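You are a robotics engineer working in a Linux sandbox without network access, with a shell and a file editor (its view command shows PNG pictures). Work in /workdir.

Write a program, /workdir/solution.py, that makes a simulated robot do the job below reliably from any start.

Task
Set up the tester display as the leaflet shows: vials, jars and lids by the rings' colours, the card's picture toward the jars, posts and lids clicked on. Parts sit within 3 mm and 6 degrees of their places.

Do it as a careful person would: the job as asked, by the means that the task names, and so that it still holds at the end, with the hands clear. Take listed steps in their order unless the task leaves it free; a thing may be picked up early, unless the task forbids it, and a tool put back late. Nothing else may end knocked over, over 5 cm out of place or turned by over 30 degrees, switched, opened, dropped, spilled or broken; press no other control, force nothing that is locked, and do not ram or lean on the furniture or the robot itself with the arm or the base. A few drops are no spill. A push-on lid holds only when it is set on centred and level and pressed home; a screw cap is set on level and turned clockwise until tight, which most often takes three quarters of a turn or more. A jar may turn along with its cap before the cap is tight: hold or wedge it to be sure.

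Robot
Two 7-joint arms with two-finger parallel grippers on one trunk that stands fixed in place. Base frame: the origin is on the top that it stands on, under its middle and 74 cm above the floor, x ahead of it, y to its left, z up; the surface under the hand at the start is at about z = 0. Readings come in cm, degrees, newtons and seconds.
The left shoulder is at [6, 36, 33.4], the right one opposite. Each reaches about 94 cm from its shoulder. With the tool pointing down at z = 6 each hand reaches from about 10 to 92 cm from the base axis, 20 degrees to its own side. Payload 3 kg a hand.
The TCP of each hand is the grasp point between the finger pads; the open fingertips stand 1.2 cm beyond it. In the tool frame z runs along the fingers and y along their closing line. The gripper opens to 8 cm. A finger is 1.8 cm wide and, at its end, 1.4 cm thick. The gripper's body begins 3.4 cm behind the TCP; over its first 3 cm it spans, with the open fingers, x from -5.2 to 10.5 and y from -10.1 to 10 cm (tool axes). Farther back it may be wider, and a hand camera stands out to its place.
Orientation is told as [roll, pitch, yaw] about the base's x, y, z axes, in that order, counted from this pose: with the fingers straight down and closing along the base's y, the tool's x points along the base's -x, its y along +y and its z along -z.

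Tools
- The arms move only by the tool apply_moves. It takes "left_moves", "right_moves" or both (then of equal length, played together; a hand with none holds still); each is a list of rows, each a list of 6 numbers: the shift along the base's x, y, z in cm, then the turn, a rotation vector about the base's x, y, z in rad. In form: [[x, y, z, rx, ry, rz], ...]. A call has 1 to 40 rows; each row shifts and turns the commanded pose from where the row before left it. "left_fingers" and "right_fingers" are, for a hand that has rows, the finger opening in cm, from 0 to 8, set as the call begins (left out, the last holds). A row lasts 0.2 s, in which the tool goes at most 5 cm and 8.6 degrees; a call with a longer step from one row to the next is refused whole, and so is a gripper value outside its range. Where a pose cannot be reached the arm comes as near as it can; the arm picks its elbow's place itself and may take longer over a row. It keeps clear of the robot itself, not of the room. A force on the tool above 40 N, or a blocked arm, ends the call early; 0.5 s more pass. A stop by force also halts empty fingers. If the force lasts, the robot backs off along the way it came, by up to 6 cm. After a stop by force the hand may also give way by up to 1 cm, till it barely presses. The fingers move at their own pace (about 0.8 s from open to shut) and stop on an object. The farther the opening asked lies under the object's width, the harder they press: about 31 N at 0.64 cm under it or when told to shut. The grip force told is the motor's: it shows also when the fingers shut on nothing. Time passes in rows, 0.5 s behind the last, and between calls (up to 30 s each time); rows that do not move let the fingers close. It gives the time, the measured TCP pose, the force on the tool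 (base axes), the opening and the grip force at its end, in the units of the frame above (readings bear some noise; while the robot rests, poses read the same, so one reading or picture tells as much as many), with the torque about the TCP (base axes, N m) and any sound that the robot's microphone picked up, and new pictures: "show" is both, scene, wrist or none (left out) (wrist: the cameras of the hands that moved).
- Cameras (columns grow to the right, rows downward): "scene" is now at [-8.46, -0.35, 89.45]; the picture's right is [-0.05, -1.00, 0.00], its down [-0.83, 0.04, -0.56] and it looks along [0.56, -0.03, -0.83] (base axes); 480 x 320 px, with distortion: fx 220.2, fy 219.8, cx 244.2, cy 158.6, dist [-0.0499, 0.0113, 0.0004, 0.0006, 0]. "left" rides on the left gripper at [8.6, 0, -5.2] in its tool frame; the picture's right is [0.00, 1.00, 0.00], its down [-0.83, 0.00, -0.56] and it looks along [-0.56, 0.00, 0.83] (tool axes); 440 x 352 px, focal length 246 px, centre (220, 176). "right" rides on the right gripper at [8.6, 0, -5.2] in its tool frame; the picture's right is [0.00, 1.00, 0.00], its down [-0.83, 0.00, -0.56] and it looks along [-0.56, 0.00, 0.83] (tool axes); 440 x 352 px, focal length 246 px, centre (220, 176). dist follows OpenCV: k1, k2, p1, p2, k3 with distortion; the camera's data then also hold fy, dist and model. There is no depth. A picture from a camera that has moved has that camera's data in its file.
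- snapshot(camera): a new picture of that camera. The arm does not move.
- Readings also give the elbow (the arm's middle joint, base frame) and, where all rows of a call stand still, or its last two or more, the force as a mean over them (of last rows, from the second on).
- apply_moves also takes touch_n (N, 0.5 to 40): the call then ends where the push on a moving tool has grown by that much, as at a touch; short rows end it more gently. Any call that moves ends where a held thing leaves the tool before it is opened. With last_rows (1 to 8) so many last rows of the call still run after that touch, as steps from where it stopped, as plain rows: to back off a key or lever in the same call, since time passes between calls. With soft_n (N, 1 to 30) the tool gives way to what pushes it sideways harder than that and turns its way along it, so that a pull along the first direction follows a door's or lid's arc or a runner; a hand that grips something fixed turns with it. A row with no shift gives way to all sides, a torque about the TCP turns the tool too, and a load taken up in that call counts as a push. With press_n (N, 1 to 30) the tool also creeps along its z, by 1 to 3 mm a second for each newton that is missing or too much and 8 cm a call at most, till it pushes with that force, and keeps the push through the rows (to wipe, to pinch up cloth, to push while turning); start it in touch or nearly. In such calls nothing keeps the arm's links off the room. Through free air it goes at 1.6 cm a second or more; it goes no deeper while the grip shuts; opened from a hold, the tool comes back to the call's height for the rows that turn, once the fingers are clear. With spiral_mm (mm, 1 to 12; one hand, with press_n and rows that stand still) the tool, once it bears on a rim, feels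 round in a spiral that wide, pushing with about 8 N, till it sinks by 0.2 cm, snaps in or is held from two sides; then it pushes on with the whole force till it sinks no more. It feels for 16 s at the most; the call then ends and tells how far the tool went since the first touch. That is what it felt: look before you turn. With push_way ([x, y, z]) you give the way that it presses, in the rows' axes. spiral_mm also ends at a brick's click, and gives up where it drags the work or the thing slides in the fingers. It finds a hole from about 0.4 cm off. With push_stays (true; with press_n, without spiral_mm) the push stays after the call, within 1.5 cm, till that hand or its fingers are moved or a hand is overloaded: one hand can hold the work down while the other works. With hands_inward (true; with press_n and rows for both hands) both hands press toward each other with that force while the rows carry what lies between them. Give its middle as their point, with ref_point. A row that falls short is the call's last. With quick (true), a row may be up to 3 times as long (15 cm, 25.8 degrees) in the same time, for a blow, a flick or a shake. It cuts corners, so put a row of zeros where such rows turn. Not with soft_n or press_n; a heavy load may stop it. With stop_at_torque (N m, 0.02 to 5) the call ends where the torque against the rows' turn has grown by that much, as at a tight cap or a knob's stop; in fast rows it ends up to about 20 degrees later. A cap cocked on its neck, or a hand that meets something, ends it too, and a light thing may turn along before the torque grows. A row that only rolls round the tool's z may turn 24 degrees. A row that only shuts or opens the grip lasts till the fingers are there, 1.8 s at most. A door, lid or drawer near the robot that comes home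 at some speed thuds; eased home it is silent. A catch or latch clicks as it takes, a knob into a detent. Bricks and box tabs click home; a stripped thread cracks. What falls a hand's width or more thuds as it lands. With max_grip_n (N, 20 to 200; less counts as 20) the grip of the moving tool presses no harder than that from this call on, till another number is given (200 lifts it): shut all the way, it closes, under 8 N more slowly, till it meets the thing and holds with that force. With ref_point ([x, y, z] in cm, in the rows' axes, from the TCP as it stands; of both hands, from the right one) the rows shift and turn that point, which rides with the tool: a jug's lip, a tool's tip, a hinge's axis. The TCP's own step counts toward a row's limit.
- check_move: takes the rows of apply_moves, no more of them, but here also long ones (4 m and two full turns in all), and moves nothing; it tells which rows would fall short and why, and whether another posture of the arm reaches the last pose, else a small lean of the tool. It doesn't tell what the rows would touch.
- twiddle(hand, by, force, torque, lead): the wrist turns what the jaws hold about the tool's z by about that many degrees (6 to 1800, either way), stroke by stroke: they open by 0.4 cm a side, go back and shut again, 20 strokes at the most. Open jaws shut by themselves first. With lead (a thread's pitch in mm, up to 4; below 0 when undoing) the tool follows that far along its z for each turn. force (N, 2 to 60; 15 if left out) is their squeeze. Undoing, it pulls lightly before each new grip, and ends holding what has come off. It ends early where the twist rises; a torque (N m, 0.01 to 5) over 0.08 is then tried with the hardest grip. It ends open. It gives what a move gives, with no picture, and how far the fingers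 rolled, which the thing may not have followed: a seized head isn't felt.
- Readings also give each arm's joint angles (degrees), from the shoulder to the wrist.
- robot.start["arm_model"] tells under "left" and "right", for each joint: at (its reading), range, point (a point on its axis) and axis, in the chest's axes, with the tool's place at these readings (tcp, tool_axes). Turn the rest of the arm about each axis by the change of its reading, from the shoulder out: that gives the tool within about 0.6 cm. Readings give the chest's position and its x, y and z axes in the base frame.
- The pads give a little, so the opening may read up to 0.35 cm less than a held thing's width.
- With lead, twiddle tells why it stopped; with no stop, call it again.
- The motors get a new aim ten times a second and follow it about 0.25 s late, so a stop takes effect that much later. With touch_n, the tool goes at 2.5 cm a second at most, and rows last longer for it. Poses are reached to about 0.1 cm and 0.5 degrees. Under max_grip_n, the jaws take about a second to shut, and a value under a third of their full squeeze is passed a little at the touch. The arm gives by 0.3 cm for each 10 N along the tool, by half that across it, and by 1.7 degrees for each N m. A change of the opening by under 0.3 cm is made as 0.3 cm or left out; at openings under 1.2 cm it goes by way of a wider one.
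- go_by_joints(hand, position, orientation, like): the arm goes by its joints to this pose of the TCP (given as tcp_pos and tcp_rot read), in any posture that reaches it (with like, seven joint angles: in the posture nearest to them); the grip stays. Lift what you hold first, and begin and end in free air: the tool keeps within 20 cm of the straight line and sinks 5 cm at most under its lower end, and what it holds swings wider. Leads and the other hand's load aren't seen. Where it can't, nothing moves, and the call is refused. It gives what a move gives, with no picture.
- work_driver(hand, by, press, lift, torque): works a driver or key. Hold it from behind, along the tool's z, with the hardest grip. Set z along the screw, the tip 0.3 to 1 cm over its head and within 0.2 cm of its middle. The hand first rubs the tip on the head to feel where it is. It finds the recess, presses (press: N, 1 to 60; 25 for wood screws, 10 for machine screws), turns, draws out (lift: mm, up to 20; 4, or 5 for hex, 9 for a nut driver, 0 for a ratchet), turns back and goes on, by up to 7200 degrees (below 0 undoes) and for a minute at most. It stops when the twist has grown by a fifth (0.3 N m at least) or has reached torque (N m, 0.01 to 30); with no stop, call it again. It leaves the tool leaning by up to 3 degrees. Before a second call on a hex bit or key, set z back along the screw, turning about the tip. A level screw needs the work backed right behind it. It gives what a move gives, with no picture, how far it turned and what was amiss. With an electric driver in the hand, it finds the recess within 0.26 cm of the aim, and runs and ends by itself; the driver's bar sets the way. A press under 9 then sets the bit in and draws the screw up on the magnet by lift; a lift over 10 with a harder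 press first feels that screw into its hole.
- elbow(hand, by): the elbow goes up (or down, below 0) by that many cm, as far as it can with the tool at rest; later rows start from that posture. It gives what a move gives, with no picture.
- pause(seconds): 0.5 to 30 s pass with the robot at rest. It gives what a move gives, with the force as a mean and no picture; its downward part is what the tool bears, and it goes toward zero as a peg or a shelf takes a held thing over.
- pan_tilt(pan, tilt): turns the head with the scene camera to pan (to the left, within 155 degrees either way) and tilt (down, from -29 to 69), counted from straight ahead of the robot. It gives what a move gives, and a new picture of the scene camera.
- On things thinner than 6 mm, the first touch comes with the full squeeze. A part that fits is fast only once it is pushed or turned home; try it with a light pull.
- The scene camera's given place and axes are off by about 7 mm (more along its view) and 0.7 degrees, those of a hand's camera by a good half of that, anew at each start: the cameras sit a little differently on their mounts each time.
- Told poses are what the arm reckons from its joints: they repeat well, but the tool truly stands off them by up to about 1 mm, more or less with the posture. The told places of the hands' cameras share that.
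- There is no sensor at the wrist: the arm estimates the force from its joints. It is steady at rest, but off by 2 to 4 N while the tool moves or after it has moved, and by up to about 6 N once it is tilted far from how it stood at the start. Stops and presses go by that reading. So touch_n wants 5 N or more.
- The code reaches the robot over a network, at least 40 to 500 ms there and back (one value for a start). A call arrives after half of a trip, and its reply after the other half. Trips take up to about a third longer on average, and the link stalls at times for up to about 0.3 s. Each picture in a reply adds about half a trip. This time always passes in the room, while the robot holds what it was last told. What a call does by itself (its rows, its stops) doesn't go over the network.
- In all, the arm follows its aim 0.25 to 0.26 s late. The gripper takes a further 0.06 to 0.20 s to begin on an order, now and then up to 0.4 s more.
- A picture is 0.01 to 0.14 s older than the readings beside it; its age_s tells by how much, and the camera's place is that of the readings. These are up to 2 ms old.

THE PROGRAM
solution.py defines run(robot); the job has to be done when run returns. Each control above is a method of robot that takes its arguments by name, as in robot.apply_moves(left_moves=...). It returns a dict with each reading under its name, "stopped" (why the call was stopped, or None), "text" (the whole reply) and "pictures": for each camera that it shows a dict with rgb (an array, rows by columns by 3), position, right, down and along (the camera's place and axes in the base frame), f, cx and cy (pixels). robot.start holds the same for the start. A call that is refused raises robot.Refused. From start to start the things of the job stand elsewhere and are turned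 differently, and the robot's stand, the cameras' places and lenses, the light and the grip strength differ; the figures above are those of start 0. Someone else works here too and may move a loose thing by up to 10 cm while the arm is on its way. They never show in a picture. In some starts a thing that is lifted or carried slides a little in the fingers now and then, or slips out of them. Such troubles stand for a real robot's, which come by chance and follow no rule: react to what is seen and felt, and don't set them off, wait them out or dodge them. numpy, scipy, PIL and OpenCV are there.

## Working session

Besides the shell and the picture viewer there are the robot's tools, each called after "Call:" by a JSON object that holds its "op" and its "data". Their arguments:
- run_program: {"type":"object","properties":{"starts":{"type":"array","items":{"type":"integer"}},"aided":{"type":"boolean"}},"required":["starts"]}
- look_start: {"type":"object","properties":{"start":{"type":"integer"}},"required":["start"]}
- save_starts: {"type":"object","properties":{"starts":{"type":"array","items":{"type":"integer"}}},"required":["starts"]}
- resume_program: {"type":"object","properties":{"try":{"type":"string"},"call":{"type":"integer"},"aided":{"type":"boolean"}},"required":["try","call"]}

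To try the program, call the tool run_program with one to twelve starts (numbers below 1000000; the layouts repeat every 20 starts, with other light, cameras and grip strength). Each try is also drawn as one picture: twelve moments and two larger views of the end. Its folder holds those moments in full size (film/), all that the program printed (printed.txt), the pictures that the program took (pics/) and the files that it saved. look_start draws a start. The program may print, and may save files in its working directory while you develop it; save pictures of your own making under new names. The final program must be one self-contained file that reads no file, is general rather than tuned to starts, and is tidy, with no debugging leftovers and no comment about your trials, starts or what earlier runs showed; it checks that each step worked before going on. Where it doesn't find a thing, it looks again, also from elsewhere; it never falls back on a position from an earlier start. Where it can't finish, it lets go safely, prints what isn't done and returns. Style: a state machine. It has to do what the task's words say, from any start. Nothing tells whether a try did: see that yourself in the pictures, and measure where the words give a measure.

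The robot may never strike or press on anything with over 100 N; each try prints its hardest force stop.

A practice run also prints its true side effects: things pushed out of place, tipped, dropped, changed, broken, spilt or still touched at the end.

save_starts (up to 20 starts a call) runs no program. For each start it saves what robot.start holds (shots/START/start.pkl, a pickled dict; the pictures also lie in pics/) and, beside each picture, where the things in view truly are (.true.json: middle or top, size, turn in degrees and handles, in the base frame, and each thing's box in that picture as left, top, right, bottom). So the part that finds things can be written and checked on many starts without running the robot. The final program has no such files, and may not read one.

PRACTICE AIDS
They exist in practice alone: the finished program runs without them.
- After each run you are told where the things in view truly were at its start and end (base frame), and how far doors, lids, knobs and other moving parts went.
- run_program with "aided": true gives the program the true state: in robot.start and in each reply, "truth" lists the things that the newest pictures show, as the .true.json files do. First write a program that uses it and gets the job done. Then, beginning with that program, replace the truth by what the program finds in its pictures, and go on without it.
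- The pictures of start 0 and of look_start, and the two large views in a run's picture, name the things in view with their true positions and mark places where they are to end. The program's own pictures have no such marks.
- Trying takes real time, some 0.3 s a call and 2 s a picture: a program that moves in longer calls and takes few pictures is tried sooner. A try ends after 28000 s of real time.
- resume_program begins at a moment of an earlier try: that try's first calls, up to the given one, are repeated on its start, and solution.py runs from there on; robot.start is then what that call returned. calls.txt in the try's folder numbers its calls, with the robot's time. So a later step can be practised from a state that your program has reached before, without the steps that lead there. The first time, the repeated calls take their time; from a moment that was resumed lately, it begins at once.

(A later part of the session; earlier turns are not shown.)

```bash
cd /workdir/dev; cat p4_arm.py p5_world.py
```

```text
# ------------------------------------------------------------------------------------- arms

FLYING_HEIGHT = 34.0                # above everything on the table
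STILL = np.zeros((1, 6))


class Trouble(Exception):
    """A step did not work out."""


def heading_of(tool):
    return float(np.degrees(np.arctan2(-tool[0, 1], tool[1, 1])))


class Arm:
    """One arm: its kinematics, its latest readings and its plain moves."""

    def __init__(self, robot, name):
        self.robot, self.name = robot, name
        model = robot.start["arm_model"][name]
        chest = pose_of(robot.start["chest position"], np.array(robot.start["chest axes"]).T)
        self.zero, self.limits = np.array(model["at"]), np.array(model["range"])
        self.axes, self.points = unit(model["axis"]) @ chest[:3, :3].T, apply(chest, model["point"])
        self.tool = chest @ pose_of(model["tcp"], Rotation.from_matrix(np.array(model["tool_axes"]).T).as_matrix())
        self.shoulder = self.points[1]
        self.gains, self.mount = np.ones(3), np.eye(4)
        self.held = self.hold = None        # the thing in the fingers, and its pose in the tool's frame
        self.parked = self.heard_click = False
        self.read(robot.start)
        self.aim = self.pose                # the commanded pose, which the tool follows within a dead band

    def read(self, reply):
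        def reading(key):
            return np.array(reply[f"{self.name}_{key}"], float)

        self.pose = pose_of(reading("tcp_pos"), turn("xyz", reading("tcp_rot")) @ TOOL_DOWN)
        self.joints, self.force, self.gap = reading("joint angles"), reading("wrist_force"), float(reading("finger_gap"))
        self.heard_click |= any(sound in str(reply.get("heard")) for sound in ("snap", "click"))
        if self.held:
            self.held.pose = self.pose @ self.hold
        return reply

    def forward(self, joints):
        """The tool's pose at these joint angles, and each joint's axis and a point on it."""
        moved, axes, points = np.eye(4), [], []
        for axis, point, angle in zip(self.axes, self.points, np.radians(joints - self.zero)):
            axes.append(moved[:3, :3] @ axis)
            points.append(apply(moved, point))
            spin = cv2.Rodrigues(axis * angle)[0]
            moved = moved @ pose_of(point - spin @ point, spin)
        return moved @ self.tool, np.array(axes), np.array(points)

    def bearing_of(self, tool):
        wrist = apply(tool, (0, 0, -20)) - self.shoulder
        return float(np.degrees(np.arctan2(wrist[1], wrist[0])))

    def solve(self, goal):
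        """The joint angles that reach a tool pose with the elbow up, or None."""
        joints = np.array([self.bearing_of(goal) * self.axes[0, 2], 15, 0, 115, 0, 55, 0])
        joints[6] = (heading_of(goal) - heading_of(self.forward(joints)[0])) * np.sign(self.axes[6, 2])
        moving = [0, 1, 3, 4, 5, 6]
        for _ in range(20):
            tool, axes, points = self.forward(joints)
            error = twist_between(tool, goal) * [1, 1, 1, 30, 30, 30]
            if np.abs(error).max() < 0.1:
                joints[6] = wrap(joints[6] - self.limits[6].mean()) + self.limits[6].mean()
                return joints if self.leeway(joints) > 0 else None
            jacobian = np.hstack([np.cross(axes, tool[:3, 3] - points), 30 * axes])[moving].T
            step = np.linalg.solve(jacobian.T @ jacobian + np.eye(6), jacobian.T @ error)
            joints[moving] += np.degrees(step) / max(1.0, np.abs(step).max() / 0.5)
        return None

    def leeway(self, joints):
        """By how many degrees a posture stays off the joints' limits and off the stretched arm."""
        return min((joints - self.limits[:, 0]).min() - 3, (self.limits[:, 1] - joints).min() - 3, joints[3] - 35)

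    def swing(self, start, goal):
        """The change of heading from the tool's present pose to a goal that keeps the wrist in range."""
        change, joints = wrap(heading_of(goal) - heading_of(start)), self.solve(goal)
        if joints is None:
            return change
        likely = self.bearing_of(goal) - self.bearing_of(start) + (joints[6] - self.joints[6]) * np.sign(self.axes[6, 2])
        return likely + wrap(change - likely)

    def line(self, start, goal, step=4.0, angle=8.0):
        """Tool poses from `start` to `goal`, at most `step` cm and `angle` degrees apart."""
        swing = self.swing(start, goal)
        rest = twist_between(start, pose_of(goal[:3, 3], turn("z", -swing) @ goal[:3, :3]))
        count = int(max(np.linalg.norm(rest[:3]) / step, (abs(swing) + np.degrees(np.linalg.norm(rest[3:]))) / angle)) + 1
        return [nudged(nudged(start, share * rest), [0, 0, 0, 0, 0, share * np.radians(swing)])
                for share in np.linspace(0, 1, count + 1)]

    def play(self, rows, fingers=None, **options):
        if fingers is not None:
            options[f"{self.name}_fingers"] = float(np.clip(fingers, 0, 8))
        self.parked = False
        for first in range(0, len(rows), 40):
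            batch = np.array(rows[first:first + 40])
            reply = self.read(self.robot.apply_moves(**{f"{self.name}_moves": batch.tolist()}, **options))
            for row in batch:
                self.aim = nudged(self.aim, row)
            if reply["stopped"] or "press_n" in options or self.miss(self.aim) > 0.5:
                self.aim = self.pose
                break
        return reply

    def steer(self, goal, step=4.0, **options):
        poses = self.line(self.aim, goal, step)
        return self.play([twist_between(*pair) for pair in zip(poses, poses[1:])], **options)

    def miss(self, goal):
        twist = twist_between(self.pose, goal)
        return np.linalg.norm(twist[:3]) + 10 * np.linalg.norm(twist[3:])

    def glide(self, goal, step=4.0, **options):
        """Goes straight to a pose through free air."""
        for _ in range(2):
            reply = self.steer(goal, step, **options)
            if reply["stopped"]:
                raise Trouble(f"the {self.name} hand was stopped: {reply['stopped']}")
            if self.miss(goal) < 0.5:
                return
        raise Trouble(f"the {self.name} hand does not reach its goal")

    def rise(self, height, step=4.0):
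        if self.pose[2, 3] < height - 0.5:
            self.glide(self.within_reach(self.aim, height), step)

    def within_reach(self, tool, height):
        """The tool pose at another height, drawn toward the middle of the arm's range if need be."""
        tool = raised(tool, height)
        outward = (tool[:3, 3] - self.shoulder) * [1, 1, 0]
        poses = [shifted(tool, share * (55 * unit(outward) - outward)) for share in np.linspace(0, 0.6, 7)]
        return next((pose for pose in poses if self.solve(pose) is not None), tool)

    def fly(self, goal):
        """Takes the empty hand over everything to above a goal, and the elbow up."""
        self.rise(FLYING_HEIGHT)
        above = self.within_reach(goal, max(FLYING_HEIGHT, goal[2, 3]))
        joints = self.solve(above)
        if joints is None:
            raise Trouble(f"the {self.name} hand has no posture for its goal")
        orientation = Rotation.from_matrix(above[:3, :3] @ TOOL_DOWN).as_euler("xyz", degrees=True)
        self.parked = False
        self.read(self.robot.go_by_joints(hand=self.name, position=above[:3, 3].tolist(),
                                          orientation=orientation.tolist(), like=joints.tolist()))
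        self.aim = above if self.miss(above) < 0.5 else self.pose

    def park(self):
        """Swings the arm out to its own side."""
        if not self.parked:
            bearing = 35 * np.sign(self.shoulder[1])
            place = self.shoulder * [1, 1, 0] + turn("z", bearing) @ [44, 0, 42]
            self.fly(pose_of(place, tool_axes(bearing)))
            self.parked = True

    def set_fingers(self, opening):
        self.play(STILL, fingers=opening)

    def touch_down(self, goal, newtons=7.0, step=0.25):
        """Goes toward a pose until it touches something; tells whether it did."""
        return bool(self.steer(goal, step, touch_n=newtons)["stopped"])

    def lower(self, goal):
        """Goes down to a pose through air that should be free, ready to stop at a touch."""
        self.glide(goal, step=0.5, touch_n=15)

    def press(self, newtons, seconds, **options):
        """Keeps up a downward push of that strength."""
        self.play(STILL.repeat(round(5 * seconds), axis=0), press_n=newtons, push_way=[0, 0, -1], **options)

    def picture(self):
        return self.robot.snapshot(camera=self.name)["pictures"][self.name]

    def view(self, picture=None):
        view = View(picture or self.picture(), self.gains, self.mount)
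        view.blockers = [(fingers_shape(self.gap), self.pose)]
        return view


# ------------------------------------------------------------------------------------ world

WORK_RADIUS = 55.0                  # the parts lie within this distance of the plinth
LOOSE = covariance_of((0.8, 0.8, 0.4, 3, 3, 8))
IN_HOLDER = covariance_of((0.8, 0.8, 0.06, 0.3, 0.3, 6))
STANDING = covariance_of((0.5, 0.5, 0.08, 0.2, 0.2, 2))
SEATED = covariance_of((0.15, 0.15, 0.04, 0.3, 0.3, 1))
SURE, LIKELY = 0.6, 0.45            # scores for a new find, and for a thing seen where it is expected


@dataclass(eq=False)
class Thing:
    kind: str
    shape: Shape
    colour: str = None
    base: "Thing" = None            # what it is to be set on
    seat: np.ndarray = None         # its place there, in the base's frame
    pose: np.ndarray = None
    doubt: np.ndarray = None        # the pose's covariance, in the thing's own axes
    score: float = 0.0              # of the match that found it; 0 while it is missing
    placed: bool = False
    clicked: bool = False
    dropped: bool = False
    tries: int = 0
    shunned: tuple = ()             # tool poses at which a step with it went wrong

    def __str__(self):
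        return f"{self.colour} {self.kind}" if self.colour else self.kind

    @property
    def middle(self):
        return apply(self.pose, self.shape.middle)

    @property
    def looseness(self):
        """How far from a guess, and from its way of resting, the thing may be found."""
        return {"plinth": STANDING, "card": IN_HOLDER}.get(self.kind, LOOSE)

    def seat_pose(self):
        """Its place on its base, turned as nearly as may be to how it is now."""
        return self.shape.nearest_alike(self.base.pose @ self.seat, self.pose)

    def is_seated(self, pose):
        """Whether the thing sits in its place when it is at that pose. A click has proved the last millimetres."""
        twist = twist_between(self.shape.nearest_alike(self.base.pose @ self.seat, pose), pose)
        errors = np.linalg.norm(twist[:2]) / 0.3, abs(twist[2]) / 0.3, np.degrees(np.linalg.norm(twist[3:])) / 5
        return max(errors) < (4 if self.clicked else 1)

    def believe(self, pose, covariance):
        frame = np.kron(np.eye(2), pose[:3, :3])
        self.pose, self.doubt = pose, frame.T @ covariance @ frame

    def observe(self, match):
        """Blends a match into the estimate, or starts afresh from it where the two disagree."""
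        pose, covariance = match.pose, match.covariance
        if self.score:
            frame = np.kron(np.eye(2), self.pose[:3, :3])
            known = frame @ self.doubt @ frame.T
            twist, weight = twist_between(self.pose, pose), np.linalg.inv(known + covariance)
            if twist @ weight @ twist < 25:
                pose, covariance = nudged(self.pose, known @ weight @ twist), known - known @ weight @ known
        self.believe(pose, covariance)
        self.score = max(self.score, match.score)

    def resting_pose(self):
        """The estimate without a tilt that is too small to be real; a round thing that lies has -x up."""
        pose, axis = self.pose, self.pose[:3, 2]
        if tilt_of(pose) < 45 and np.linalg.norm(axis[:2]) * self.shape.radius < 0.15:
            pose = pose_of(axes=turn("z", yaw_of(pose)))
        elif tilt_of(pose) >= 45 and not self.shape.symmetry:
            pose = pose_of(axes=turn("z", np.degrees(np.arctan2(axis[1], axis[0]))) @ turn("y", tilt_of(pose)))
        return pose_of(self.middle - pose[:3, :3] @ self.shape.middle, pose[:3, :3])


def rests_of(thing):
    """The ways in which a thing may rest on the table or a board, the usual one first."""
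    if thing.kind in ("plinth", "card"):
        return [upright(0, 0, BOARD_TOP if thing.kind == "card" else 0.0)]
    tilts = [0] + [90] * (thing.kind in ("post", "vial", "jar"))
    if thing.dropped and thing.kind != "riser":
        tilts += [25, 65]
    axes = [turn(axis, tilt) for tilt in tilts for axis in ("yx" if tilt and thing.shape.symmetry else "y")]
    return [pose_of((0, 0, BOARD_TOP / 2 - (thing.shape.skin @ each[2]).min()), each) for each in axes]


def shows_picture(view, pose):
    """Whether the card's picture is on its side of -y; None if the view is too flat to tell."""
    eye = apply(inverse(pose), view.eye)
    x, z = np.meshgrid(np.linspace(-8.5, 8.5, 18), np.linspace(3.2, 7.6, 6))
    points = np.column_stack([x.ravel(), np.full(x.size, 0.2 * np.sign(eye[1])), z.ravel()])
    pixels = view.project(apply(pose, points))
    clear = view.inside(pixels) & (view.meets(apply(pose, points), view.blockers)[0] > 0)
    if abs(unit(eye - points.mean(axis=0))[1]) < 0.25 or clear.mean() < 0.5:
        return None
    return bool((view.channels_at(pixels[clear])[:, CHANNELS.index("teal")].mean() > 0.2) == (eye[1] < 0))


class World:
    """What is known to be on the table."""

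    def __init__(self, fixtures):
        self.plinth = Thing("plinth", plinth_shape(COLOURS))
        self.parts, self.fixtures = [], list(fixtures)

    def list_parts(self, ring_colours):
        """The parts and their places, in the leaflet's order."""
        plinth = self.plinth
        riser = Thing("riser", riser_shape(), None, plinth, upright(0, RISER_ROW, PLINTH_TOP))
        columns = list(zip(ring_colours, COLUMNS))
        jars = [Thing("jar", jar_shape(colour), colour, plinth, upright(x, RING_ROW, PLINTH_TOP)) for colour, x in columns]
        self.parts = [
            *(Thing("post", post_shape(), None, plinth, upright(x, POST_ROW, PLINTH_TOP)) for x in both_ways(POST_SPAN)),
            riser,
            Thing("card", card_shape(), None, plinth, upright(0, POST_ROW, PLINTH_TOP + SLOT_FLOOR)),
            *(Thing("vial", vial_shape(colour), colour, riser, upright(x, 0, RISER_TOP)) for colour, x in columns),
            *jars,
            *(Thing("lid", lid_shape(jar.colour), jar.colour, jar, upright(0, 0, JAR_SHOULDER)) for jar in jars)]

    def bodies(self, *but):
        """Everything to keep off, a missing part included where it was last seen."""
        things = [thing for thing in (self.plinth, *self.parts) if thing.pose is not None and thing not in but]
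        return [(thing.shape, thing.pose) for thing in things] + self.fixtures

    def carry_along(self, base, pose):
        """Gives a thing a new pose, and moves what is set on it likewise."""
        for part in self.parts:
            if part.placed and part.base is base:
                self.carry_along(part, pose @ inverse(base.pose) @ part.pose)
        base.pose = pose

    def match(self, view, thing, doubt=None, quick=False):
        pose = upright(*thing.pose[:2, 3], 0, yaw_of(thing.pose)) if thing is self.plinth else thing.pose
        doubt = thing.looseness if doubt is None else doubt
        return (fit if quick else best_fit)(view, thing.shape, pose, doubt, self.bodies(thing))

    def find(self, view, thing, middle, radius):
        """The best match for a thing in a region, unless a surer find stands there already."""
        best, others = Match(np.eye(4)), self.bodies(thing)
        for poses in self.guesses(view, thing, middle, radius):
            for pose in poses:
                match = fit(view, thing.shape, pose, thing.looseness, others, reaches=(7, 4, 3, 2, 1.5))
                if match.score > max(best.score, SURE) and self.has_room(thing, match):
                    best = match
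            if best.score > 0.8:
                break
        return best

    def guesses(self, view, thing, middle, radius):
        """Poses to try, for one way of resting after another. Only a dropped part can lie on the display."""
        known = [] if thing.pose is None else [thing.pose, thing.seat_pose()] if thing.dropped else [thing.pose]
        for rest in rests_of(thing):
            poses = search(view, thing.shape, rest, middle, radius, thing.colour)
            yield known + [self.on_top(view, thing, pose) if thing.dropped else pose for pose in poses]
            known = []

    def on_top(self, view, thing, pose):
        """A pose moved toward the eye until it rests on the display and not within it."""
        toward = view.eye - apply(pose, thing.shape.middle)
        while pose[2, 3] < view.eye[2] / 2 and self.sinks_in(thing, pose, 0.1):
            pose = shifted(pose, 0.25 * toward / toward[2])
        return pose

    def sinks_in(self, thing, pose, depth):
        display = [other for other in (self.plinth, *self.parts) if other is self.plinth or other.placed]
        return any(gap_between(thing.shape, pose, other.shape.core if thing.dropped else other.shape, other.pose, 0.0) < -depth
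                   for other in display if other is not thing)

    def rivals(self, thing, pose):
        """The loose parts that are thought to stand where a thing is seen."""
        return [other for other in self.parts if other is not thing and other.score and not other.placed
                and gap_between(thing.shape, pose, other.shape, other.pose, 0.0) < -0.35]

    def has_room(self, thing, match):
        return ((thing is self.plinth or not self.sinks_in(thing, match.pose, 0.35))
                and all(rival.score < match.score - 0.1 for rival in self.rivals(thing, match.pose)))

    def adopt(self, thing, match):
        """Takes a find as the thing's new pose; whatever was thought to stand there is missing."""
        for rival in self.rivals(thing, match.pose):
            rival.score = 0.0
        if thing.pose is not None:
            match.pose = thing.shape.nearest_alike(match.pose, thing.pose)
        thing.score = 0.0
        thing.observe(match)

    def discover(self, view, thing, middle, radius):
        match = self.find(view, thing, middle, radius)
        if match.score:
            self.adopt(thing, match)
        return bool(match.score)

    def follow(self, view, thing, careful=False):
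        """Brings a loose thing's pose up to date. False if the view should show it and does not."""
        edge_on = thing.kind == "card" and shows_picture(view, thing.pose) is None
        match = self.match(view, thing, SEATED if edge_on else None, quick=not careful)
        if match.in_view < 0.4 or (edge_on and match.quality > LIKELY):
            return True
        if match.quality < (0.8 if careful else LIKELY):
            found = self.find(view, thing, thing.middle, 12.0)
            if found.score > match.score + 0.1:
                self.adopt(thing, found)
                return True
        if match.quality > LIKELY:
            thing.observe(match)
        return match.quality > LIKELY

    def update(self, view, but=None):
        """Follows the loose parts near the camera."""
        for part in self.parts:
            if (part.score and not part.placed and part is not but and np.linalg.norm(part.middle - view.eye) < 48
                    and view.inside(view.project(part.middle))):
                self.follow(view, part)

    def scan(self, view, middle, radius):
        """Searches a region for all the missing parts, the large ones first."""
        for _ in range(2):
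            missing = sorted((part for part in self.parts if not part.score), key=lambda part: part.colour is not None)
            if not [part for part in missing if self.discover(view, part, middle, radius)]:
                break

    def places_to_search(self, scene):
        """Spots that together cover the work area, first those that show the most wood and colour."""
        points = grid(self.plinth.middle, WORK_RADIUS, 1.5, 1.5)
        points = points[scene.inside(scene.project(points))]
        seen = scene.channels_at(scene.project(points))
        weights = 0.03 + seen[:, CHANNELS.index("wood")] + 10 * seen[:, CHANNELS.index("coloured")]
        spots = grid(self.plinth.middle, WORK_RADIUS - 15, 4.0, 1.5)
        cover = ramp(np.linalg.norm(spots[:, None] - points, axis=2), 26, 8)
        for _ in range(10):
            best = (cover @ weights).argmax()
            weights = weights * (1 - cover[best]) ** 2
            yield spots[best]


def bare_spots(view, middle, radius, size):
    """Points on the table or a board around which the view shows nothing but even ground."""
    spots = []
    for spot in grid(middle, radius, 3.0, BOARD_TOP / 2):
        points = grid(spot, size, 0.7, spot[2])
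        if view.inside(view.project(points)).all() and (view.meets(points, view.blockers)[0] > 0).all():
            seen = view.channels_at(view.project(points), blur=1)
            wood, light = seen[:, CHANNELS.index("wood")], seen[:, CHANNELS.index("light")]
            if np.ptp(wood) < 0.6 and np.ptp(light) < 0.7 and seen[:, CHANNELS.index("coloured")].max() < 0.5:
                spots.append(spot * [1, 1, 2 * (wood.mean() > 0.5)])
    return spots


def clutter_in(scene, middle):
    """The yellow cloth that lies beside the work, as columns to keep off."""
    points = grid(middle, WORK_RADIUS + 10, 1.0, 4.0)
    points = points[scene.inside(scene.project(points))]
    column, row = np.rint(scene.project(points)).astype(int).T
    cells, counts = np.unique(np.round(points[scene.yellow[row, column] > 0.5, :2] / 5), axis=0, return_counts=True)
    return [(Shape([Tube("cloth", 3.0, (0, 7.0))]), upright(*(5 * cell), 0)) for cell in cells[counts > 10]]


def best_match(view, shape, middle, radius):
    """The best match for a large thing that stands on the table."""
    doubt = covariance_of((2, 2, 0.5, 0.7, 0.7, 6))
    matches = [fit(view, shape, pose, doubt, reaches=(9, 6, 4, 3, 2, 1.5))
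               for pose in search(view, shape, np.eye(4), middle, radius)]
    return max(matches, key=lambda match: match.score, default=Match(np.eye(4)))


def read_rings(views, poses):
    """The turn (0 or 180) that puts the plinth's rings on its side of -y, and their colours along x."""
    angle = np.linspace(0, 2 * np.pi, 24, endpoint=False)
    circle = np.column_stack([2.13 * np.cos(angle), 2.13 * np.sin(angle), np.full(len(angle), 2.0)])
    rings = np.array([circle + [x, RING_ROW, 0] for x in COLUMNS])
    readings = []
    for flip in (0, 180):
        shown = 0
        for view, pose in zip(views, poses):
            points = apply(pose @ upright(0, 0, 0, flip), rings)
            shown = shown + view.channels_at(view.project(points))[..., :len(COLOURS)].mean(axis=1) / len(views)
        order = linear_sum_assignment(-shown)
        readings.append((shown[order].mean(), flip, [COLOURS[index] for index in order[1]]))
    strength, flip, colours = max(readings)
    if strength < 0.15:
        raise Trouble("the rings' colours cannot be made out")
    return flip, colours


def calibrate(views, matches):
    """How a hand's camera really sits on its mount, and the pose of the thing that all views show."""
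    start = upright(*matches[0].pose[:2, 3], 0, yaw_of(matches[0].pose))
    spreads = np.array([0.6, 0.6, 0.6, *np.radians([0.7] * 3), 9, 9, 0.04, *np.radians([0.1, 0.1, 30])])
    weights = [np.linalg.cholesky(np.linalg.inv(match.covariance)).T for match in matches]

    def residuals(values):
        mount, pose = nudged(np.eye(4), values[:6]), nudged(start, values[6:])
        misses = [weight @ twist_between(match.pose, view.pose @ inverse(view.told @ mount) @ pose)
                  for view, match, weight in zip(views, matches, weights)]
        return np.concatenate([*misses, values / spreads])

    values = least_squares(residuals, np.zeros(12), x_scale=spreads, loss="soft_l1", f_scale=2.0).x
    return nudged(np.eye(4), values[:6]), nudged(start, values[6:])
```

```bash
cd /workdir/dev; cat p6_plan.py
```

```text
# --------------------------------------------------------------------------------- planning


@dataclass(frozen=True)
class Grip:
    """Where the TCP is in the part's frame, how the hand is turned there, and the width it spans."""
    z: float
    width: float
    x: float = 0.0
    heading: float = 0.0
    lean: float = 0.0
    aside: float = 0.0      # how far the TCP is off the part's axis, toward the side that the hand leans to
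    cost: float = 0.0

    @property
    def pose(self):
        return upright(self.x, 0, self.z, self.heading) @ pose_of((-np.sign(self.lean) * self.aside, 0, 0), tool_axes(0, self.lean))


def lying_grips(heights, width, aside, heading=0, leans=(48, -70, 43, -76, 55, 90, -90)):
    """Grips for a part that lies: from the side of its top, or else from straight above."""
    return [Grip(z, width, 0, heading, lean, aside, 1.0 + 0.1 * rank + 0.2 * place)
            for place, z in enumerate(heights) for rank, lean in enumerate(leans)]


GRIPS = {
    "post": [Grip(6.0, 1.8), Grip(6.0, 2.6, heading=90, cost=0.4), Grip(6.4, 1.8, lean=15, cost=0.6),
             *lying_grips([6.0], 1.8, 0.35), *lying_grips([6.0], 2.6, 0.72, heading=90)],
    "riser": [Grip(2.8, 4.4), *(Grip(4.3, 2.94, x, heading=90, cost=1.5) for x in both_ways(2.9))],
    "card": [Grip(7.2, 0.4), Grip(7.2, 0.4, heading=180)],
    "vial": [Grip(3.6, 2.2, lean=10), Grip(5.6, 1.44, lean=10, cost=0.6), *lying_grips([3.3, 4.0], 2.2, 0.55)],
    "jar": [Grip(2.35, 3.74, lean=8), Grip(2.45, 3.74, lean=16, cost=0.4), Grip(2.35, 3.74, cost=0.4),
            *lying_grips([2.6], 3.74, 0.6, leans=(-60, 33, 90, -90))],
    "lid": [Grip(1.5, 3.76, lean=8), Grip(1.6, 3.76, lean=16, cost=0.4), Grip(1.45, 3.76, cost=0.4)]}
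SINKS = {"post": 0.93, "riser": 1.15, "card": 1.8, "vial": 1.2, "jar": 0.77, "lid": 0.7}    # how deep each goes in
CLICKS = ("post", "lid")
WIDE_PLAY, CLOSE_PLAY = 1.3, 0.6    # by how much the fingers open beyond a part's width


@dataclass
class Plan:
    arm: Arm
    grip: Grip
    opening: float
    pick: np.ndarray        # tool poses
    place: np.ndarray
    cost: float


def clearance(shapes, tool, bodies, enough=2.0):
    """The least gap between shapes that ride on the tool and the bodies."""
    return min([enough] + [gap_between(shape, tool @ hold, *body, enough) for shape, hold in shapes for body in bodies])


def hand_shapes(opening):
    return [(HAND_BODY, np.eye(4)), (fingers_shape(opening), np.eye(4))]


def stance_cost(arm, tool, hand, bodies):
    """How awkward it is to have the hand at a pose: inf if it touches something or is out of reach."""
    lowest = [apply(tool, shape.skin)[:, 2].min() for shape, _ in hand]
    if lowest[0] < BOARD_TOP + 0.2 or lowest[1] < 0.05:
        return np.inf
    postures = [arm.solve(shifted(tool, lift * UP)) for lift in (0, 8)]
    if any(joints is None for joints in postures):
        return np.inf
    gap = clearance(hand, tool, bodies)
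    elbow, wrist = arm.forward(postures[0])[2][[3, 5]]
    forearm = np.linspace(elbow, wrist, 6)
    gap = min([gap] + [shape.distance(apply(inverse(pose), forearm)) - 7.5 for shape, pose in bodies if shape.radius > 15])
    if gap < 0.15:
        return np.inf
    return 1.5 * max(0.0, 1.3 - gap) ** 2 + max(0.0, 1 - min(map(arm.leeway, postures)) / 25) ** 2


def cheapest(options, cost_of, limit=np.inf):
    """Of (least cost, option) pairs, the one whose full cost is lowest and under the limit."""
    best = limit, None
    for least, option in sorted(options, key=lambda entry: entry[0]):
        if least >= best[0] - 0.02:
            break
        cost = least + cost_of(option)
        if cost < best[0]:
            best = cost, option
    return best


def shyness(thing, tool):
    """The cost of going about a step in the same way as when it went wrong."""
    return sum(1.5 * ramp(abs(wrap(heading_of(tool) - heading_of(old))), 60, 10)
               for old in thing.shunned if np.linalg.norm((tool - old)[:2, 3]) < 12)


def tools_for(thing, pose, hold):
    """The tool poses that put a thing at a pose, or at one that looks the same, with the hand above it."""
    tools = [pose @ upright(0, 0, 0, spin) @ inverse(hold) for spin in range(0, 360, thing.shape.symmetry or 15)]
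    return [tool for tool in tools if abs(tool[2, 1]) < 0.45 and tool[2, 2] < -0.2]


def plan_place(world, arm, thing, end, hold, width):
    """The cost and the tool pose for setting a thing down at a pose; the camera best looks from the display's front."""
    front, hand, bodies = yaw_of(world.plinth.pose) + 90, hand_shapes(width + CLOSE_PLAY), world.bodies(thing)
    options = [(0.3 * abs(wrap(heading_of(tool) - front)) / 90 * (not thing.shape.symmetry)
                + 5 * abs(tool[2, 1]) + shyness(thing, tool), tool) for tool in tools_for(thing, end, hold)]
    return cheapest(options, lambda tool: stance_cost(arm, tool, hand, bodies))


def plan_pick(world, arm, thing, start, grip, place, limit):
    """The cost, and the tool pose and opening, for taking a thing with little turning of the wrist till `place`."""
    wrist, sense, middle = arm.solve(place)[6], np.sign(arm.axes[6, 2]), arm.limits[6].mean()
    hands, bodies = {play: hand_shapes(grip.width + play) for play in (WIDE_PLAY, CLOSE_PLAY)}, world.bodies(thing)
    options = []
    for tool in tools_for(thing, start, inverse(grip.pose)):
        angle = wrist + sense * (arm.bearing_of(place) - heading_of(place) + heading_of(tool) - arm.bearing_of(tool))
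        cost = 0.4 * abs(wrap(angle - middle) + middle - wrist) / 180 + 2 * abs(tool[2, 1]) + shyness(thing, tool)
        options += [(cost + 2.0 * (play == CLOSE_PLAY), (tool, play)) for play in hands]
    return cheapest(options, lambda option: stance_cost(arm, option[0], hands[option[1]], bodies), limit)


def plan_transfer(world, arms, thing, start, end, places=None):
    """The best hand and grip for taking a thing from one pose to another, or None.

    `places` keeps the ways of setting it down for further calls with the same end.
    """
    best, places = None, {} if places is None else places
    for grip in GRIPS[thing.kind]:
        for arm in sorted(arms, key=lambda arm: np.linalg.norm(arm.shoulder - start[:3, 3])):
            least, limit = grip.cost + np.linalg.norm(arm.shoulder - start[:3, 3]) / 100, best.cost if best else np.inf
            if least >= limit or not tools_for(thing, start, inverse(grip.pose)):
                continue
            if (arm, grip) not in places:
                places[arm, grip] = plan_place(world, arm, thing, end, inverse(grip.pose), grip.width)
            place_cost, place = places[arm, grip]
            if place is not None:
                pick_cost, pick = plan_pick(world, arm, thing, start, grip, place, limit - least - place_cost)
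                if pick is not None:
                    best = Plan(arm, grip, grip.width + pick[1], pick[0], place, least + place_cost + pick_cost)
    return best


def plan_detour(world, arms, thing, spots):
    """A pose at one of the spots to which a thing can be taken, and from which it can go to its seat; or None."""
    rest, bodies, places = thing.resting_pose(), world.bodies(thing), {}
    axes = rest[:3, :3]
    axes = nudged(rest, [0, 0, 0, *np.radians(wrap(tilt_of(rest), 90)) * unit(np.cross(axes[:, 2], UP))])[:3, :3]
    roomy = sorted(spots, key=lambda spot: np.linalg.norm(spot - thing.middle) / 10 - min(
        [9.0] + [shape.distance(apply(inverse(pose), spot[None])) for shape, pose in bodies]))
    chosen = []
    for spot in roomy:
        if len(chosen) < 5 and all(np.linalg.norm(spot - other) > 5 for other in chosen):
            chosen.append(spot)
    options = []
    for spot in chosen:
        for yaw in range(0, 360, 30) if thing.shape.symmetry or tilt_of(rest) > 45 else [0]:
            turned = pose_of(axes=turn("z", yaw) @ axes)
            middle, lowest = apply(turned, thing.shape.middle), apply(turned, thing.shape.skin)[:, 2].min()
            pose = shifted(turned, spot - [middle[0], middle[1], lowest])
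            onward = (clearance([(thing.shape, np.eye(4))], pose, bodies) > 1.0
                      and plan_transfer(world, arms, thing, pose, thing.seat_pose(), places))
            options += [(onward.cost, pose)] if onward else []

    def first_leg(pose):
        plan = plan_transfer(world, arms, thing, rest, pose)
        return plan.cost / 4 if plan else np.inf

    return cheapest(options, first_leg)[1]


def plan_look(world, arms, point, distance, lean, headings):
    """The hand and tool pose from which a camera sees a point, given (cost, heading) pairs."""
    options = []
    for cost, heading in headings:
        axes = tool_axes(heading, lean)
        tool = pose_of(point - axes @ apply(CAMERA_IN_TOOL, (0, -0.08 * distance, distance)), axes)
        options += [(cost + np.linalg.norm(arm.shoulder - point) / 50, (arm, tool)) for arm in arms]
    hand, bodies = hand_shapes(8), world.bodies()
    return cheapest(options, lambda option: 3 * stance_cost(*option, hand, bodies))[1]


def plan_route(arm, goal, bodies):
    """The lowest height at which the hand and its load can cross to above a goal."""
    shapes = hand_shapes(arm.gap) + ([(arm.held.shape, arm.hold)] if arm.held else [])
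    height = max(arm.pose[2, 3], goal[2, 3])
    for tool in arm.line(arm.pose, goal, 2.0, 8.0):
        hangs = tool[2, 3] - min(apply(tool @ hold, shape.skin)[:, 2].min() for shape, hold in shapes)
        height = max(height, hangs + BOARD_TOP + 2.0)
        while height < FLYING_HEIGHT and clearance(shapes, raised(tool, height), bodies, 1.5) < 1.5:
            height += 1.0
    return height
```

```bash
cd /workdir/dev; head -c 29000 p7_job.py
```

```text
# -------------------------------------------------------------------------------------- job

MOST_TRIES = 8                      # troubles with one part before it is given up
HOVERS = (2.5, 0.9)                 # a held part is measured this far above its seat's rim


class Job:
    """The state machine: each state is a method that returns the next one."""

    def __init__(self, robot):
        self.robot = robot
        self.arms = [Arm(robot, name) for name in ("left", "right")]
        self.arm = self.world = self.part = self.plan = None
        self.goal = None            # the tool's pose with the part in its seat
        self.stopover = None        # where the part is set down first, if it cannot go straight to its seat
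        self.setbacks = 0
        self.ready = self.inspected = False

    def run(self):
        state = self.survey_table
        while state:
            try:
                state = state()
            except (Trouble, self.robot.Refused) as trouble:
                print(f"{state.__name__} ({self.part or 'table'}): {trouble}")
                self.setbacks += 1
                state = self.recover if self.setbacks < 60 else self.finish if state != self.finish else None

    # Helpers

    def use(self, arm):
        for other in self.arms:
            if other is not arm:
                other.park()
        self.arm = arm

    def scene_view(self):
        self.use(None)
        picture = self.robot.snapshot(camera="scene")["pictures"]["scene"]
        rgb = np.asarray(picture["rgb"])
        return View(picture, white_balance(rgb[len(rgb) // 3:, rgb.shape[1] // 4:-rgb.shape[1] // 4]))

    def go_to_look(self, point, distance, lean, headings, arms=None):
        """Brings a hand's camera to where it sees a point; tells whether any can get there."""
        choice = plan_look(self.world, arms or self.arms, point, distance, lean, headings)
        if choice:
            self.use(choice[0])
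            self.arm.fly(choice[1])
            self.arm.glide(choice[1], fingers=8)
        return bool(choice)

    def holds_part(self):
        return self.arm.gap > 0.5 * self.plan.grip.width

    def check_hold(self):
        if not self.holds_part():
            raise Trouble("it has slipped out of the fingers")

    def plan_for(self, part, arms):
        end = part.seat_pose() if self.stopover is None else self.stopover
        return plan_transfer(self.world, arms, part, part.resting_pose(), end)

    def locate_base(self, view, base):
        """Measures the plinth afresh in a view, then what stands between it and a seat; tells whether any shows."""
        world = self.world
        if base is world.plinth:
            match = world.match(view, base)
            if match.in_view > 0.15 and match.quality < LIKELY:
                match = world.find(view, base, base.middle, 12.0)
            below = False
        else:
            below = self.locate_base(view, base.base)
            match = world.match(view, base, SEATED if below else STANDING)
        seen = match.in_view > 0.15 and match.quality > LIKELY
        if seen:
            world.carry_along(base, match.pose)
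        return seen or below

    def locate_held(self, view):
        """Measures how the part sits in the fingers, in which it may have slid or swung."""
        arm, part = self.arm, self.part
        doubt = covariance_of((0.3, 0.1, 0.4, 0.6, 4, 0.6), arm.pose[:3, :3])
        others = self.world.bodies(part)
        match = fit(view, part.shape, part.pose, doubt, others)
        if match.quality < 0.75:
            starts = [arm.pose @ pose_of((x, 0, 0), turn("y", swing)) @ inverse(arm.pose) @ shifted(part.pose, -drop * UP)
                      for x in (0, -0.4, 0.4) for drop in (0, 0.4, 0.9, 1.5) for swing in (0, -10, 10)]
            moved = max((fit(view, part.shape, pose, doubt, others, (8, 5, 3, 2, 1.5)) for pose in starts),
                        key=lambda match: match.score)
            match = moved if moved.score > match.score + 0.1 else match
        if match.quality > SURE:
            part.observe(match)
            arm.hold = inverse(arm.pose) @ part.pose

    def has_gone_in(self):
        sink = SINKS[self.part.kind]
        return self.part.pose[2, 3] - self.part.seat_pose()[2, 3] < max(0.6 * sink, sink - 0.45)

    def cross_to(self, goal):
        """Takes the hand and its load up, over and down to a pose."""
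        arm = self.arm
        height = plan_route(arm, goal, self.world.bodies(arm.held))
        for pose in (raised(arm.aim, height), raised(goal, height)):
            if arm.miss(pose) > 0.3:
                arm.glide(pose, step=3.0)
                self.check_hold()
        if arm.miss(goal) > 0.3:
            arm.lower(goal)
            self.check_hold()

    def let_go(self):
        """Opens the fingers a little and draws them off the part."""
        arm = self.arm
        arm.set_fingers(self.plan.grip.width + CLOSE_PLAY)
        top = apply(arm.held.pose, arm.held.shape.skin)[:, 2].max()
        arm.held = None
        arm.rise(top + 7.0, step=2.0)

    def set_down(self, tool):
        """Sets the held part down on the table or a board."""
        self.cross_to(shifted(tool, 2.5 * UP))
        if not self.arm.touch_down(shifted(tool, -1.0 * UP)):
            raise Trouble("there is nothing under it to stand on")
        self.part.believe(self.part.pose, LOOSE)
        self.let_go()

    def look_at_seat(self, view, part):
        """Measures a part that should be in its seat; None if the view does not show it there."""
        match = self.world.match(view, part, covariance_of((0.3, 0.3, 0.2, 2, 2, 3)))
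        if part.kind == "card" and shows_picture(view, match.pose) is False:
            match = fit(view, part.shape, match.pose @ upright(0, 0, 0, 180), SEATED, self.world.bodies(part))
        return match if match.quality > LIKELY and match.in_view > 0.35 else None

    # Getting ready

    def survey_table(self):
        """Finds the plinth and what is in the way, with the head's camera."""
        plinth, leaflet = plinth_shape(COLOURS).cue, leaflet_shape()
        for pan, tilt in ((None, None), (0, 56), (20, 52), (-20, 52), (0, 66)):
            if pan is not None:
                self.robot.pan_tilt(pan=pan, tilt=tilt)
            scene = self.scene_view()
            found, stand = best_match(scene, plinth, (45, 0), 45), best_match(scene, leaflet, (25, 0), 45)
            if min(found.score, stand.score) > 0.72:
                break
        if found.score < SURE:
            raise Trouble("the plinth is not in sight")
        fixtures = [(Shape([Tube("white", 11.0, (0, 15)), Tube("white", 8.5, (15, 42))]), upright(*arm.shoulder[:2], 0))
                    for arm in self.arms]
        fixtures += clutter_in(scene, found.pose[:2, 3])
        if stand.score > SURE:
            fixtures.append((leaflet, stand.pose))
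        self.world = World(fixtures)
        self.world.plinth.pose, self.world.plinth.score = found.pose, found.score
        return self.calibrate_cameras

    def calibrate_cameras(self):
        """Each hand looks at the plinth from several sides: that gives its camera's true place and the rings' colours."""
        world, plinth = self.world, self.world.plinth
        for arm in self.arms:
            pictures = []
            for heading, distance, lean in ((0, 34, -12), (110, 26, 0), (-125, 28, -25), (-40, 20, 8)):
                headings = [(abs(off) / 40, heading + off) for off in range(-60, 61, 20)]
                if self.go_to_look(plinth.middle, distance, lean, headings, [arm]):
                    pictures.append((arm.picture(), arm.pose))
            if len(pictures) < 3:
                continue
            arm.gains = white_balance(np.hstack([picture["rgb"] for picture, _ in pictures]))
            views = [arm.view(picture) for picture, _ in pictures]
            for view, (_, pose) in zip(views, pictures):
                view.blockers = [(fingers_shape(8), pose)]
            matches = [best_match(view, plinth.shape.cue, plinth.middle, 12.0) for view in views]
            seen = [(view, plinth.shape.cue.nearest_alike(match.pose, plinth.pose))
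                    for view, match in zip(views, matches) if match.score > LIKELY]
            if len(seen) < 2:
                raise Trouble(f"the {arm.name} camera does not see the plinth")
            views, poses = zip(*seen)
            if not world.parts:
                flip, colours = read_rings(views, poses)
                poses = [pose @ upright(0, 0, 0, flip) for pose in poses]
                plinth.shape = plinth_shape(colours)
                world.list_parts(colours)
            matches = [fit(view, plinth.shape, pose, covariance_of((1, 1, 1, 1.5, 1.5, 3))) for view, pose in zip(views, poses)]
            arm.mount, plinth.pose = calibrate(views, matches)
        if not world.parts:
            raise Trouble("no hand gets a look at the plinth")
        self.ready = True
        return self.find_parts

    def find_parts(self):
        """Looks for the missing parts: where they were last seen, then all over the work area."""
        world = self.world

        def spots():
            yield from [part.middle * [1, 1, 0] for part in world.parts if not part.score and part.pose is not None]
            yield from world.places_to_search(self.scene_view())

        for count, spot in enumerate(spots()):
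            wanted = 50 * (count + self.setbacks)
            headings = [(abs(wrap(heading - wanted)) / 180, heading) for heading in range(-180, 180, 30)]
            if self.go_to_look(spot, 38, -18, headings):
                view = self.arm.view()
                world.update(view)
                world.scan(view, spot, 27.0)
            if all(part.score for part in world.parts if part.tries < MOST_TRIES):
                break
        for part in world.parts:
            part.tries += 0 if part.score else MOST_TRIES // 2
        return self.choose_part

    # One part

    def choose_part(self):
        """The next part in the leaflet's order; of equals one that has fallen, else the easiest."""
        world, self.stopover = self.world, None
        due = [part for part in world.parts if not part.placed and part.tries < MOST_TRIES
               and (part.base is world.plinth or part.base.placed)]
        if not due:
            return self.inspect_display
        due = [part for part in due if part.kind == due[0].kind]
        for part in due:
            self.part = part
            if not part.score:
                return self.find_parts
            if part.is_seated(part.pose) and (part.clicked or part.kind not in CLICKS):
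                return self.verify
        plans = [(self.plan_for(part, self.arms), part) for part in due]
        costs = [plan.cost - 100 * (part.dropped or tilt_of(part.pose) > 45) if plan else 100 + part.tries for plan, part in plans]
        plan, self.part = plans[int(np.argmin(costs))]
        fallen_post = self.part.kind == "post" and tilt_of(self.part.pose) > 45
        return self.size_up if self.part.kind in ("riser", "card") or fallen_post or not plan else self.approach

    def size_up(self):
        """Looks at a part from its side, which shows both its ends, the card's picture and the room around it."""
        part, world = self.part, self.world
        length = part.pose[:3, 2 if tilt_of(part.pose) > 45 else 0]
        headings = [(abs(off) / 30 + 0.3 * (side == (90 if part.tries % 2 else -90)),
                     np.degrees(np.arctan2(length[1], length[0])) + side + off) for side in (90, -90) for off in range(-45, 46, 15)]
        if not self.go_to_look(part.middle, 27, 0 if part.kind == "card" else -15, headings):
            raise Trouble("no hand gets a look at it")
        view = self.arm.view()
        world.update(view, but=part)
        if not world.discover(view, part, part.middle, 12.0):
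            part.score = 0.0
            raise Trouble("it is not where it was")
        if part.kind == "card":
            facing = shows_picture(view, part.pose)
            if facing is None:
                raise Trouble("its faces are not in view")
            part.pose = part.pose @ upright(0, 0, 0, 0 if facing else 180)
        elif not self.plan_for(part, self.arms):
            spots = bare_spots(view, part.middle, 21.0, part.shape.radius + 0.5)
            self.stopover = plan_detour(world, self.arms, part, spots)
        return self.approach

    def approach(self):
        """Comes down over the part in two stages, looking at each, and follows it if it is being moved."""
        part, world = self.part, self.world
        for stage, above in enumerate((10.0, 2.2, 2.2, 2.2, 2.2)):
            plan = self.plan_for(part, [self.arm] if stage else self.arms)
            if plan is None:
                raise Trouble("no grip is free and in reach")
            self.use(plan.arm)
            self.plan, arm, expected = plan, plan.arm, part.pose
            pose = raised(plan.pick, apply(part.pose, part.shape.skin)[:, 2].max() + above)
            if not stage:
                arm.fly(pose)
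                arm.glide(pose, fingers=8)
            else:
                if arm.miss(raised(pose, arm.pose[2, 3])) > 2.0:
                    height = plan_route(arm, pose, world.bodies())
                    arm.rise(height)
                    arm.glide(raised(pose, height))
                arm.glide(pose, step=1.5, fingers=plan.opening)
            view = arm.view()
            world.update(view, but=part)
            if not part.score or not world.follow(view, part, careful=True):
                part.score = 0.0
                raise Trouble("it is not where it was")
            shift = part.shape.separation(expected, part.pose)
            if shift > 2.5 and part.kind in ("riser", "card"):
                raise Trouble("it has been moved")
            if stage and shift < 0.4:
                return self.grasp
        raise Trouble("it does not stay in place")

    def grasp(self):
        """Goes down round the part, shuts the fingers, lifts it a little and checks that it is held."""
        arm, part, grip = self.arm, self.part, self.plan.grip
        rest = part.shape.nearest_alike(part.resting_pose(), self.plan.pick @ inverse(grip.pose))
        pick = rest @ grip.pose
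        if arm.miss(raised(pick, arm.pose[2, 3])) > 0.25:
            arm.glide(raised(pick, arm.aim[2, 3]))
        if arm.touch_down(pick, newtons=9, step=0.5) and arm.pose[2, 3] > pick[2, 3] + 0.6:
            raise Trouble("the fingers met something on the way down")
        arm.set_fingers(0)
        if not self.holds_part() or abs(arm.gap - grip.width) > 0.45:
            raise Trouble(f"the fingers shut to {arm.gap:.2f} cm, which is not its width")
        if part.kind == "card" and not part.dropped:
            self.world.fixtures.append((holder_shape(), rest))
        # The pads centre the part and square it up; its place along them stays as it was seen.
        off = twist_between(inverse(grip.pose), inverse(arm.pose) @ rest)
        arm.held, arm.hold = part, nudged(inverse(grip.pose), off * [1, 0, 1, 0, 1, 0])
        swing = 0.4 if tilt_of(rest) < 0.1 else 1.5
        part.believe(arm.pose @ arm.hold, covariance_of((0.1, 0.05, 0.15, 0.3, swing, 0.3), arm.pose[:3, :3]))
        self.plan.pick, part.clicked = arm.pose, False
        arm.glide(shifted(arm.aim, 3.0 * UP), step=1.0)
        self.check_hold()
        return self.carry if self.stopover is None else self.set_aside

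    def set_aside(self):
        """Sets the part down at its stopover, where it is easier to take."""
        place = plan_place(self.world, self.arm, self.part, self.stopover, self.arm.hold, self.plan.grip.width)[1]
        if place is None:
            return self.put_back
        self.part.tries += 1
        self.set_down(place)
        return self.choose_part

    def carry(self):
        """Takes the part to above its seat."""
        arm, part = self.arm, self.part
        place = plan_place(self.world, arm, part, part.seat_pose(), arm.hold, self.plan.grip.width)[1]
        if place is None:
            return self.put_back
        self.cross_to(shifted(place, (SINKS[part.kind] + HOVERS[0]) * UP))
        return self.align

    def align(self):
        """Measures the held part and its seat in one picture, and brings the one over the other."""
        arm, part = self.arm, self.part
        for _ in range(4):
            view = arm.view()
            if part.kind != "card":
                self.locate_held(view)
            if not self.locate_base(view, part.base):
                raise Trouble("the display is not seen where it stood")
            self.goal = part.seat_pose() @ inverse(arm.hold)
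            hover = shifted(self.goal, (SINKS[part.kind] + HOVERS[1]) * UP)
            if arm.miss(hover) < 0.5:
                return self.insert
            if arm.miss(raised(hover, arm.pose[2, 3])) < 1.0:
                arm.lower(hover)
            elif np.isfinite(stance_cost(arm, self.goal, hand_shapes(arm.gap), self.world.bodies(part))):
                self.cross_to(hover)
            else:
                return self.carry
        raise Trouble("it cannot be brought over its seat")

    def insert(self):
        """Lowers the part until it touches, feels for the seat if it is on the rim, and checks the depth."""
        arm = self.arm
        near = shifted(self.goal, (SINKS[self.part.kind] + 0.45) * UP)
        arm.glide(near)
        lag = 0.7 * (near - arm.pose)[:3, 3] * [1, 1, 0]        # the joints stop a little short of their aim
        arm.glide(shifted(near, lag - 0.15 * UP))
        arm.heard_click = False
        arm.touch_down(shifted(self.goal, lag - 0.3 * UP))
        self.check_hold()
        if not self.has_gone_in():
            arm.press(10, 0.2, spiral_mm=3)
            arm.press(2, 0.6)
            self.check_hold()
        if not self.has_gone_in():
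            raise Trouble("it stands on the rim of its seat")
        return self.press if self.part.kind in CLICKS else self.release

    def press(self):
        """Presses a post or lid home, harder each time, until it clicks."""
        arm = self.arm
        for newtons in (17, 28, 30):
            if not arm.heard_click:
                arm.press(newtons, 1.4)
        arm.press(2, 0.8)
        self.part.clicked = arm.heard_click
        if not self.part.clicked:
            raise Trouble("it does not click")
        return self.release

    def release(self):
        self.let_go()
        return self.verify

    def verify(self):
        """Checks in a picture that the part sits where it should, if need be from the display's front."""
        part, front = self.part, yaw_of(self.world.plinth.pose) + 90
        part.placed, part.pose, seen = True, part.seat_pose(), None
        at_hand = part.kind != "card" and self.arm and np.linalg.norm(self.arm.pose[:3, 3] - part.middle) < 15
        for side in (None, 0, 40, -40)[not at_hand:]:
            if side is not None:
                headings = [(abs(off) / 30, front + side + off) for off in range(-45, 46, 15)]
                if not self.go_to_look(part.middle, 25, -10, headings):
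                    continue
            view = self.arm.view()
            match = self.locate_base(view, part.base) and self.look_at_seat(view, part)
            if match and part.is_seated(match.pose):
                part.pose, part.dropped = part.base.pose @ part.seat, False
                print(f"{part}: set")
                return self.choose_part
            seen = match or seen
        part.placed, part.dropped, part.score = False, True, 0.0
        if seen:
            part.observe(seen)
        raise Trouble("it does not sit in its place")

    # When something goes wrong, and the end

    def recover(self):
        """Goes on with a part that is still held; otherwise clears the hand and begins the step anew."""
        if not self.ready:
            return self.survey_table if self.setbacks < 4 else self.finish
        arm, part = self.arm, self.part
        if part:
            part.tries += 1
            part.shunned += (arm.pose,) if arm else ()
        if arm and arm.held:
            arm.play(STILL)
            if self.holds_part():
                if part.tries > MOST_TRIES + 2:
                    arm.touch_down(raised(arm.pose, 0.0))
                    self.let_go()
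                    return self.choose_part
                arm.glide(shifted(arm.aim, 1.5 * UP), step=1.0)
                return self.carry if part.tries < MOST_TRIES and self.stopover is None else self.put_back
            arm.held, part.dropped, part.score, part.shunned = None, True, 0.0, ()
        if arm and not arm.parked:
            arm.set_fingers(arm.gap + CLOSE_PLAY)
            arm.rise(FLYING_HEIGHT, step=2.0)
        return self.choose_part

    def put_back(self):
        """Sets the held part down where it was taken from."""
        self.part.tries += 1
        self.set_down(self.plan.pick)
        return self.choose_part

    def inspect_display(self):
        """Looks the display over from the front; a part on top that no view bears out is verified anew."""
        world, self.part = self.world, None
        if self.inspected:
            return self.finish
        self.inspected, bases = True, [part.base for part in world.parts if part.placed]
        doubtful = [part for part in world.parts if part.placed and part not in bases and part.kind != "post"]
        for side in (20, -20):
            headings = [(abs(off) / 30, yaw_of(world.plinth.pose) + 90 + side + off) for off in range(-45, 46, 15)]
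            if doubtful and self.go_to_look(apply(world.plinth.pose, (0, 0, 6)), 30, 0, headings):
                view = self.arm.view()
                if self.locate_base(view, world.plinth):
                    matches = [self.look_at_seat(view, part) for part in doubtful]
                    doubtful = [part for part, match in zip(doubtful, matches) if not (match and part.is_seated(match.pose))]
        for part in doubtful:
            part.placed = False
        return self.choose_part

    def finish(self):
        if self.arm and self.arm.held:
            self.put_back()
        self.use(None)
        undone = [str(part) for part in self.world.parts if not part.placed] if self.ready else ["everything"]
        print(f"Not done: {', '.join(undone)}" if undone else "The display is set up.")


def run(robot):
    Job(robot).run()
```

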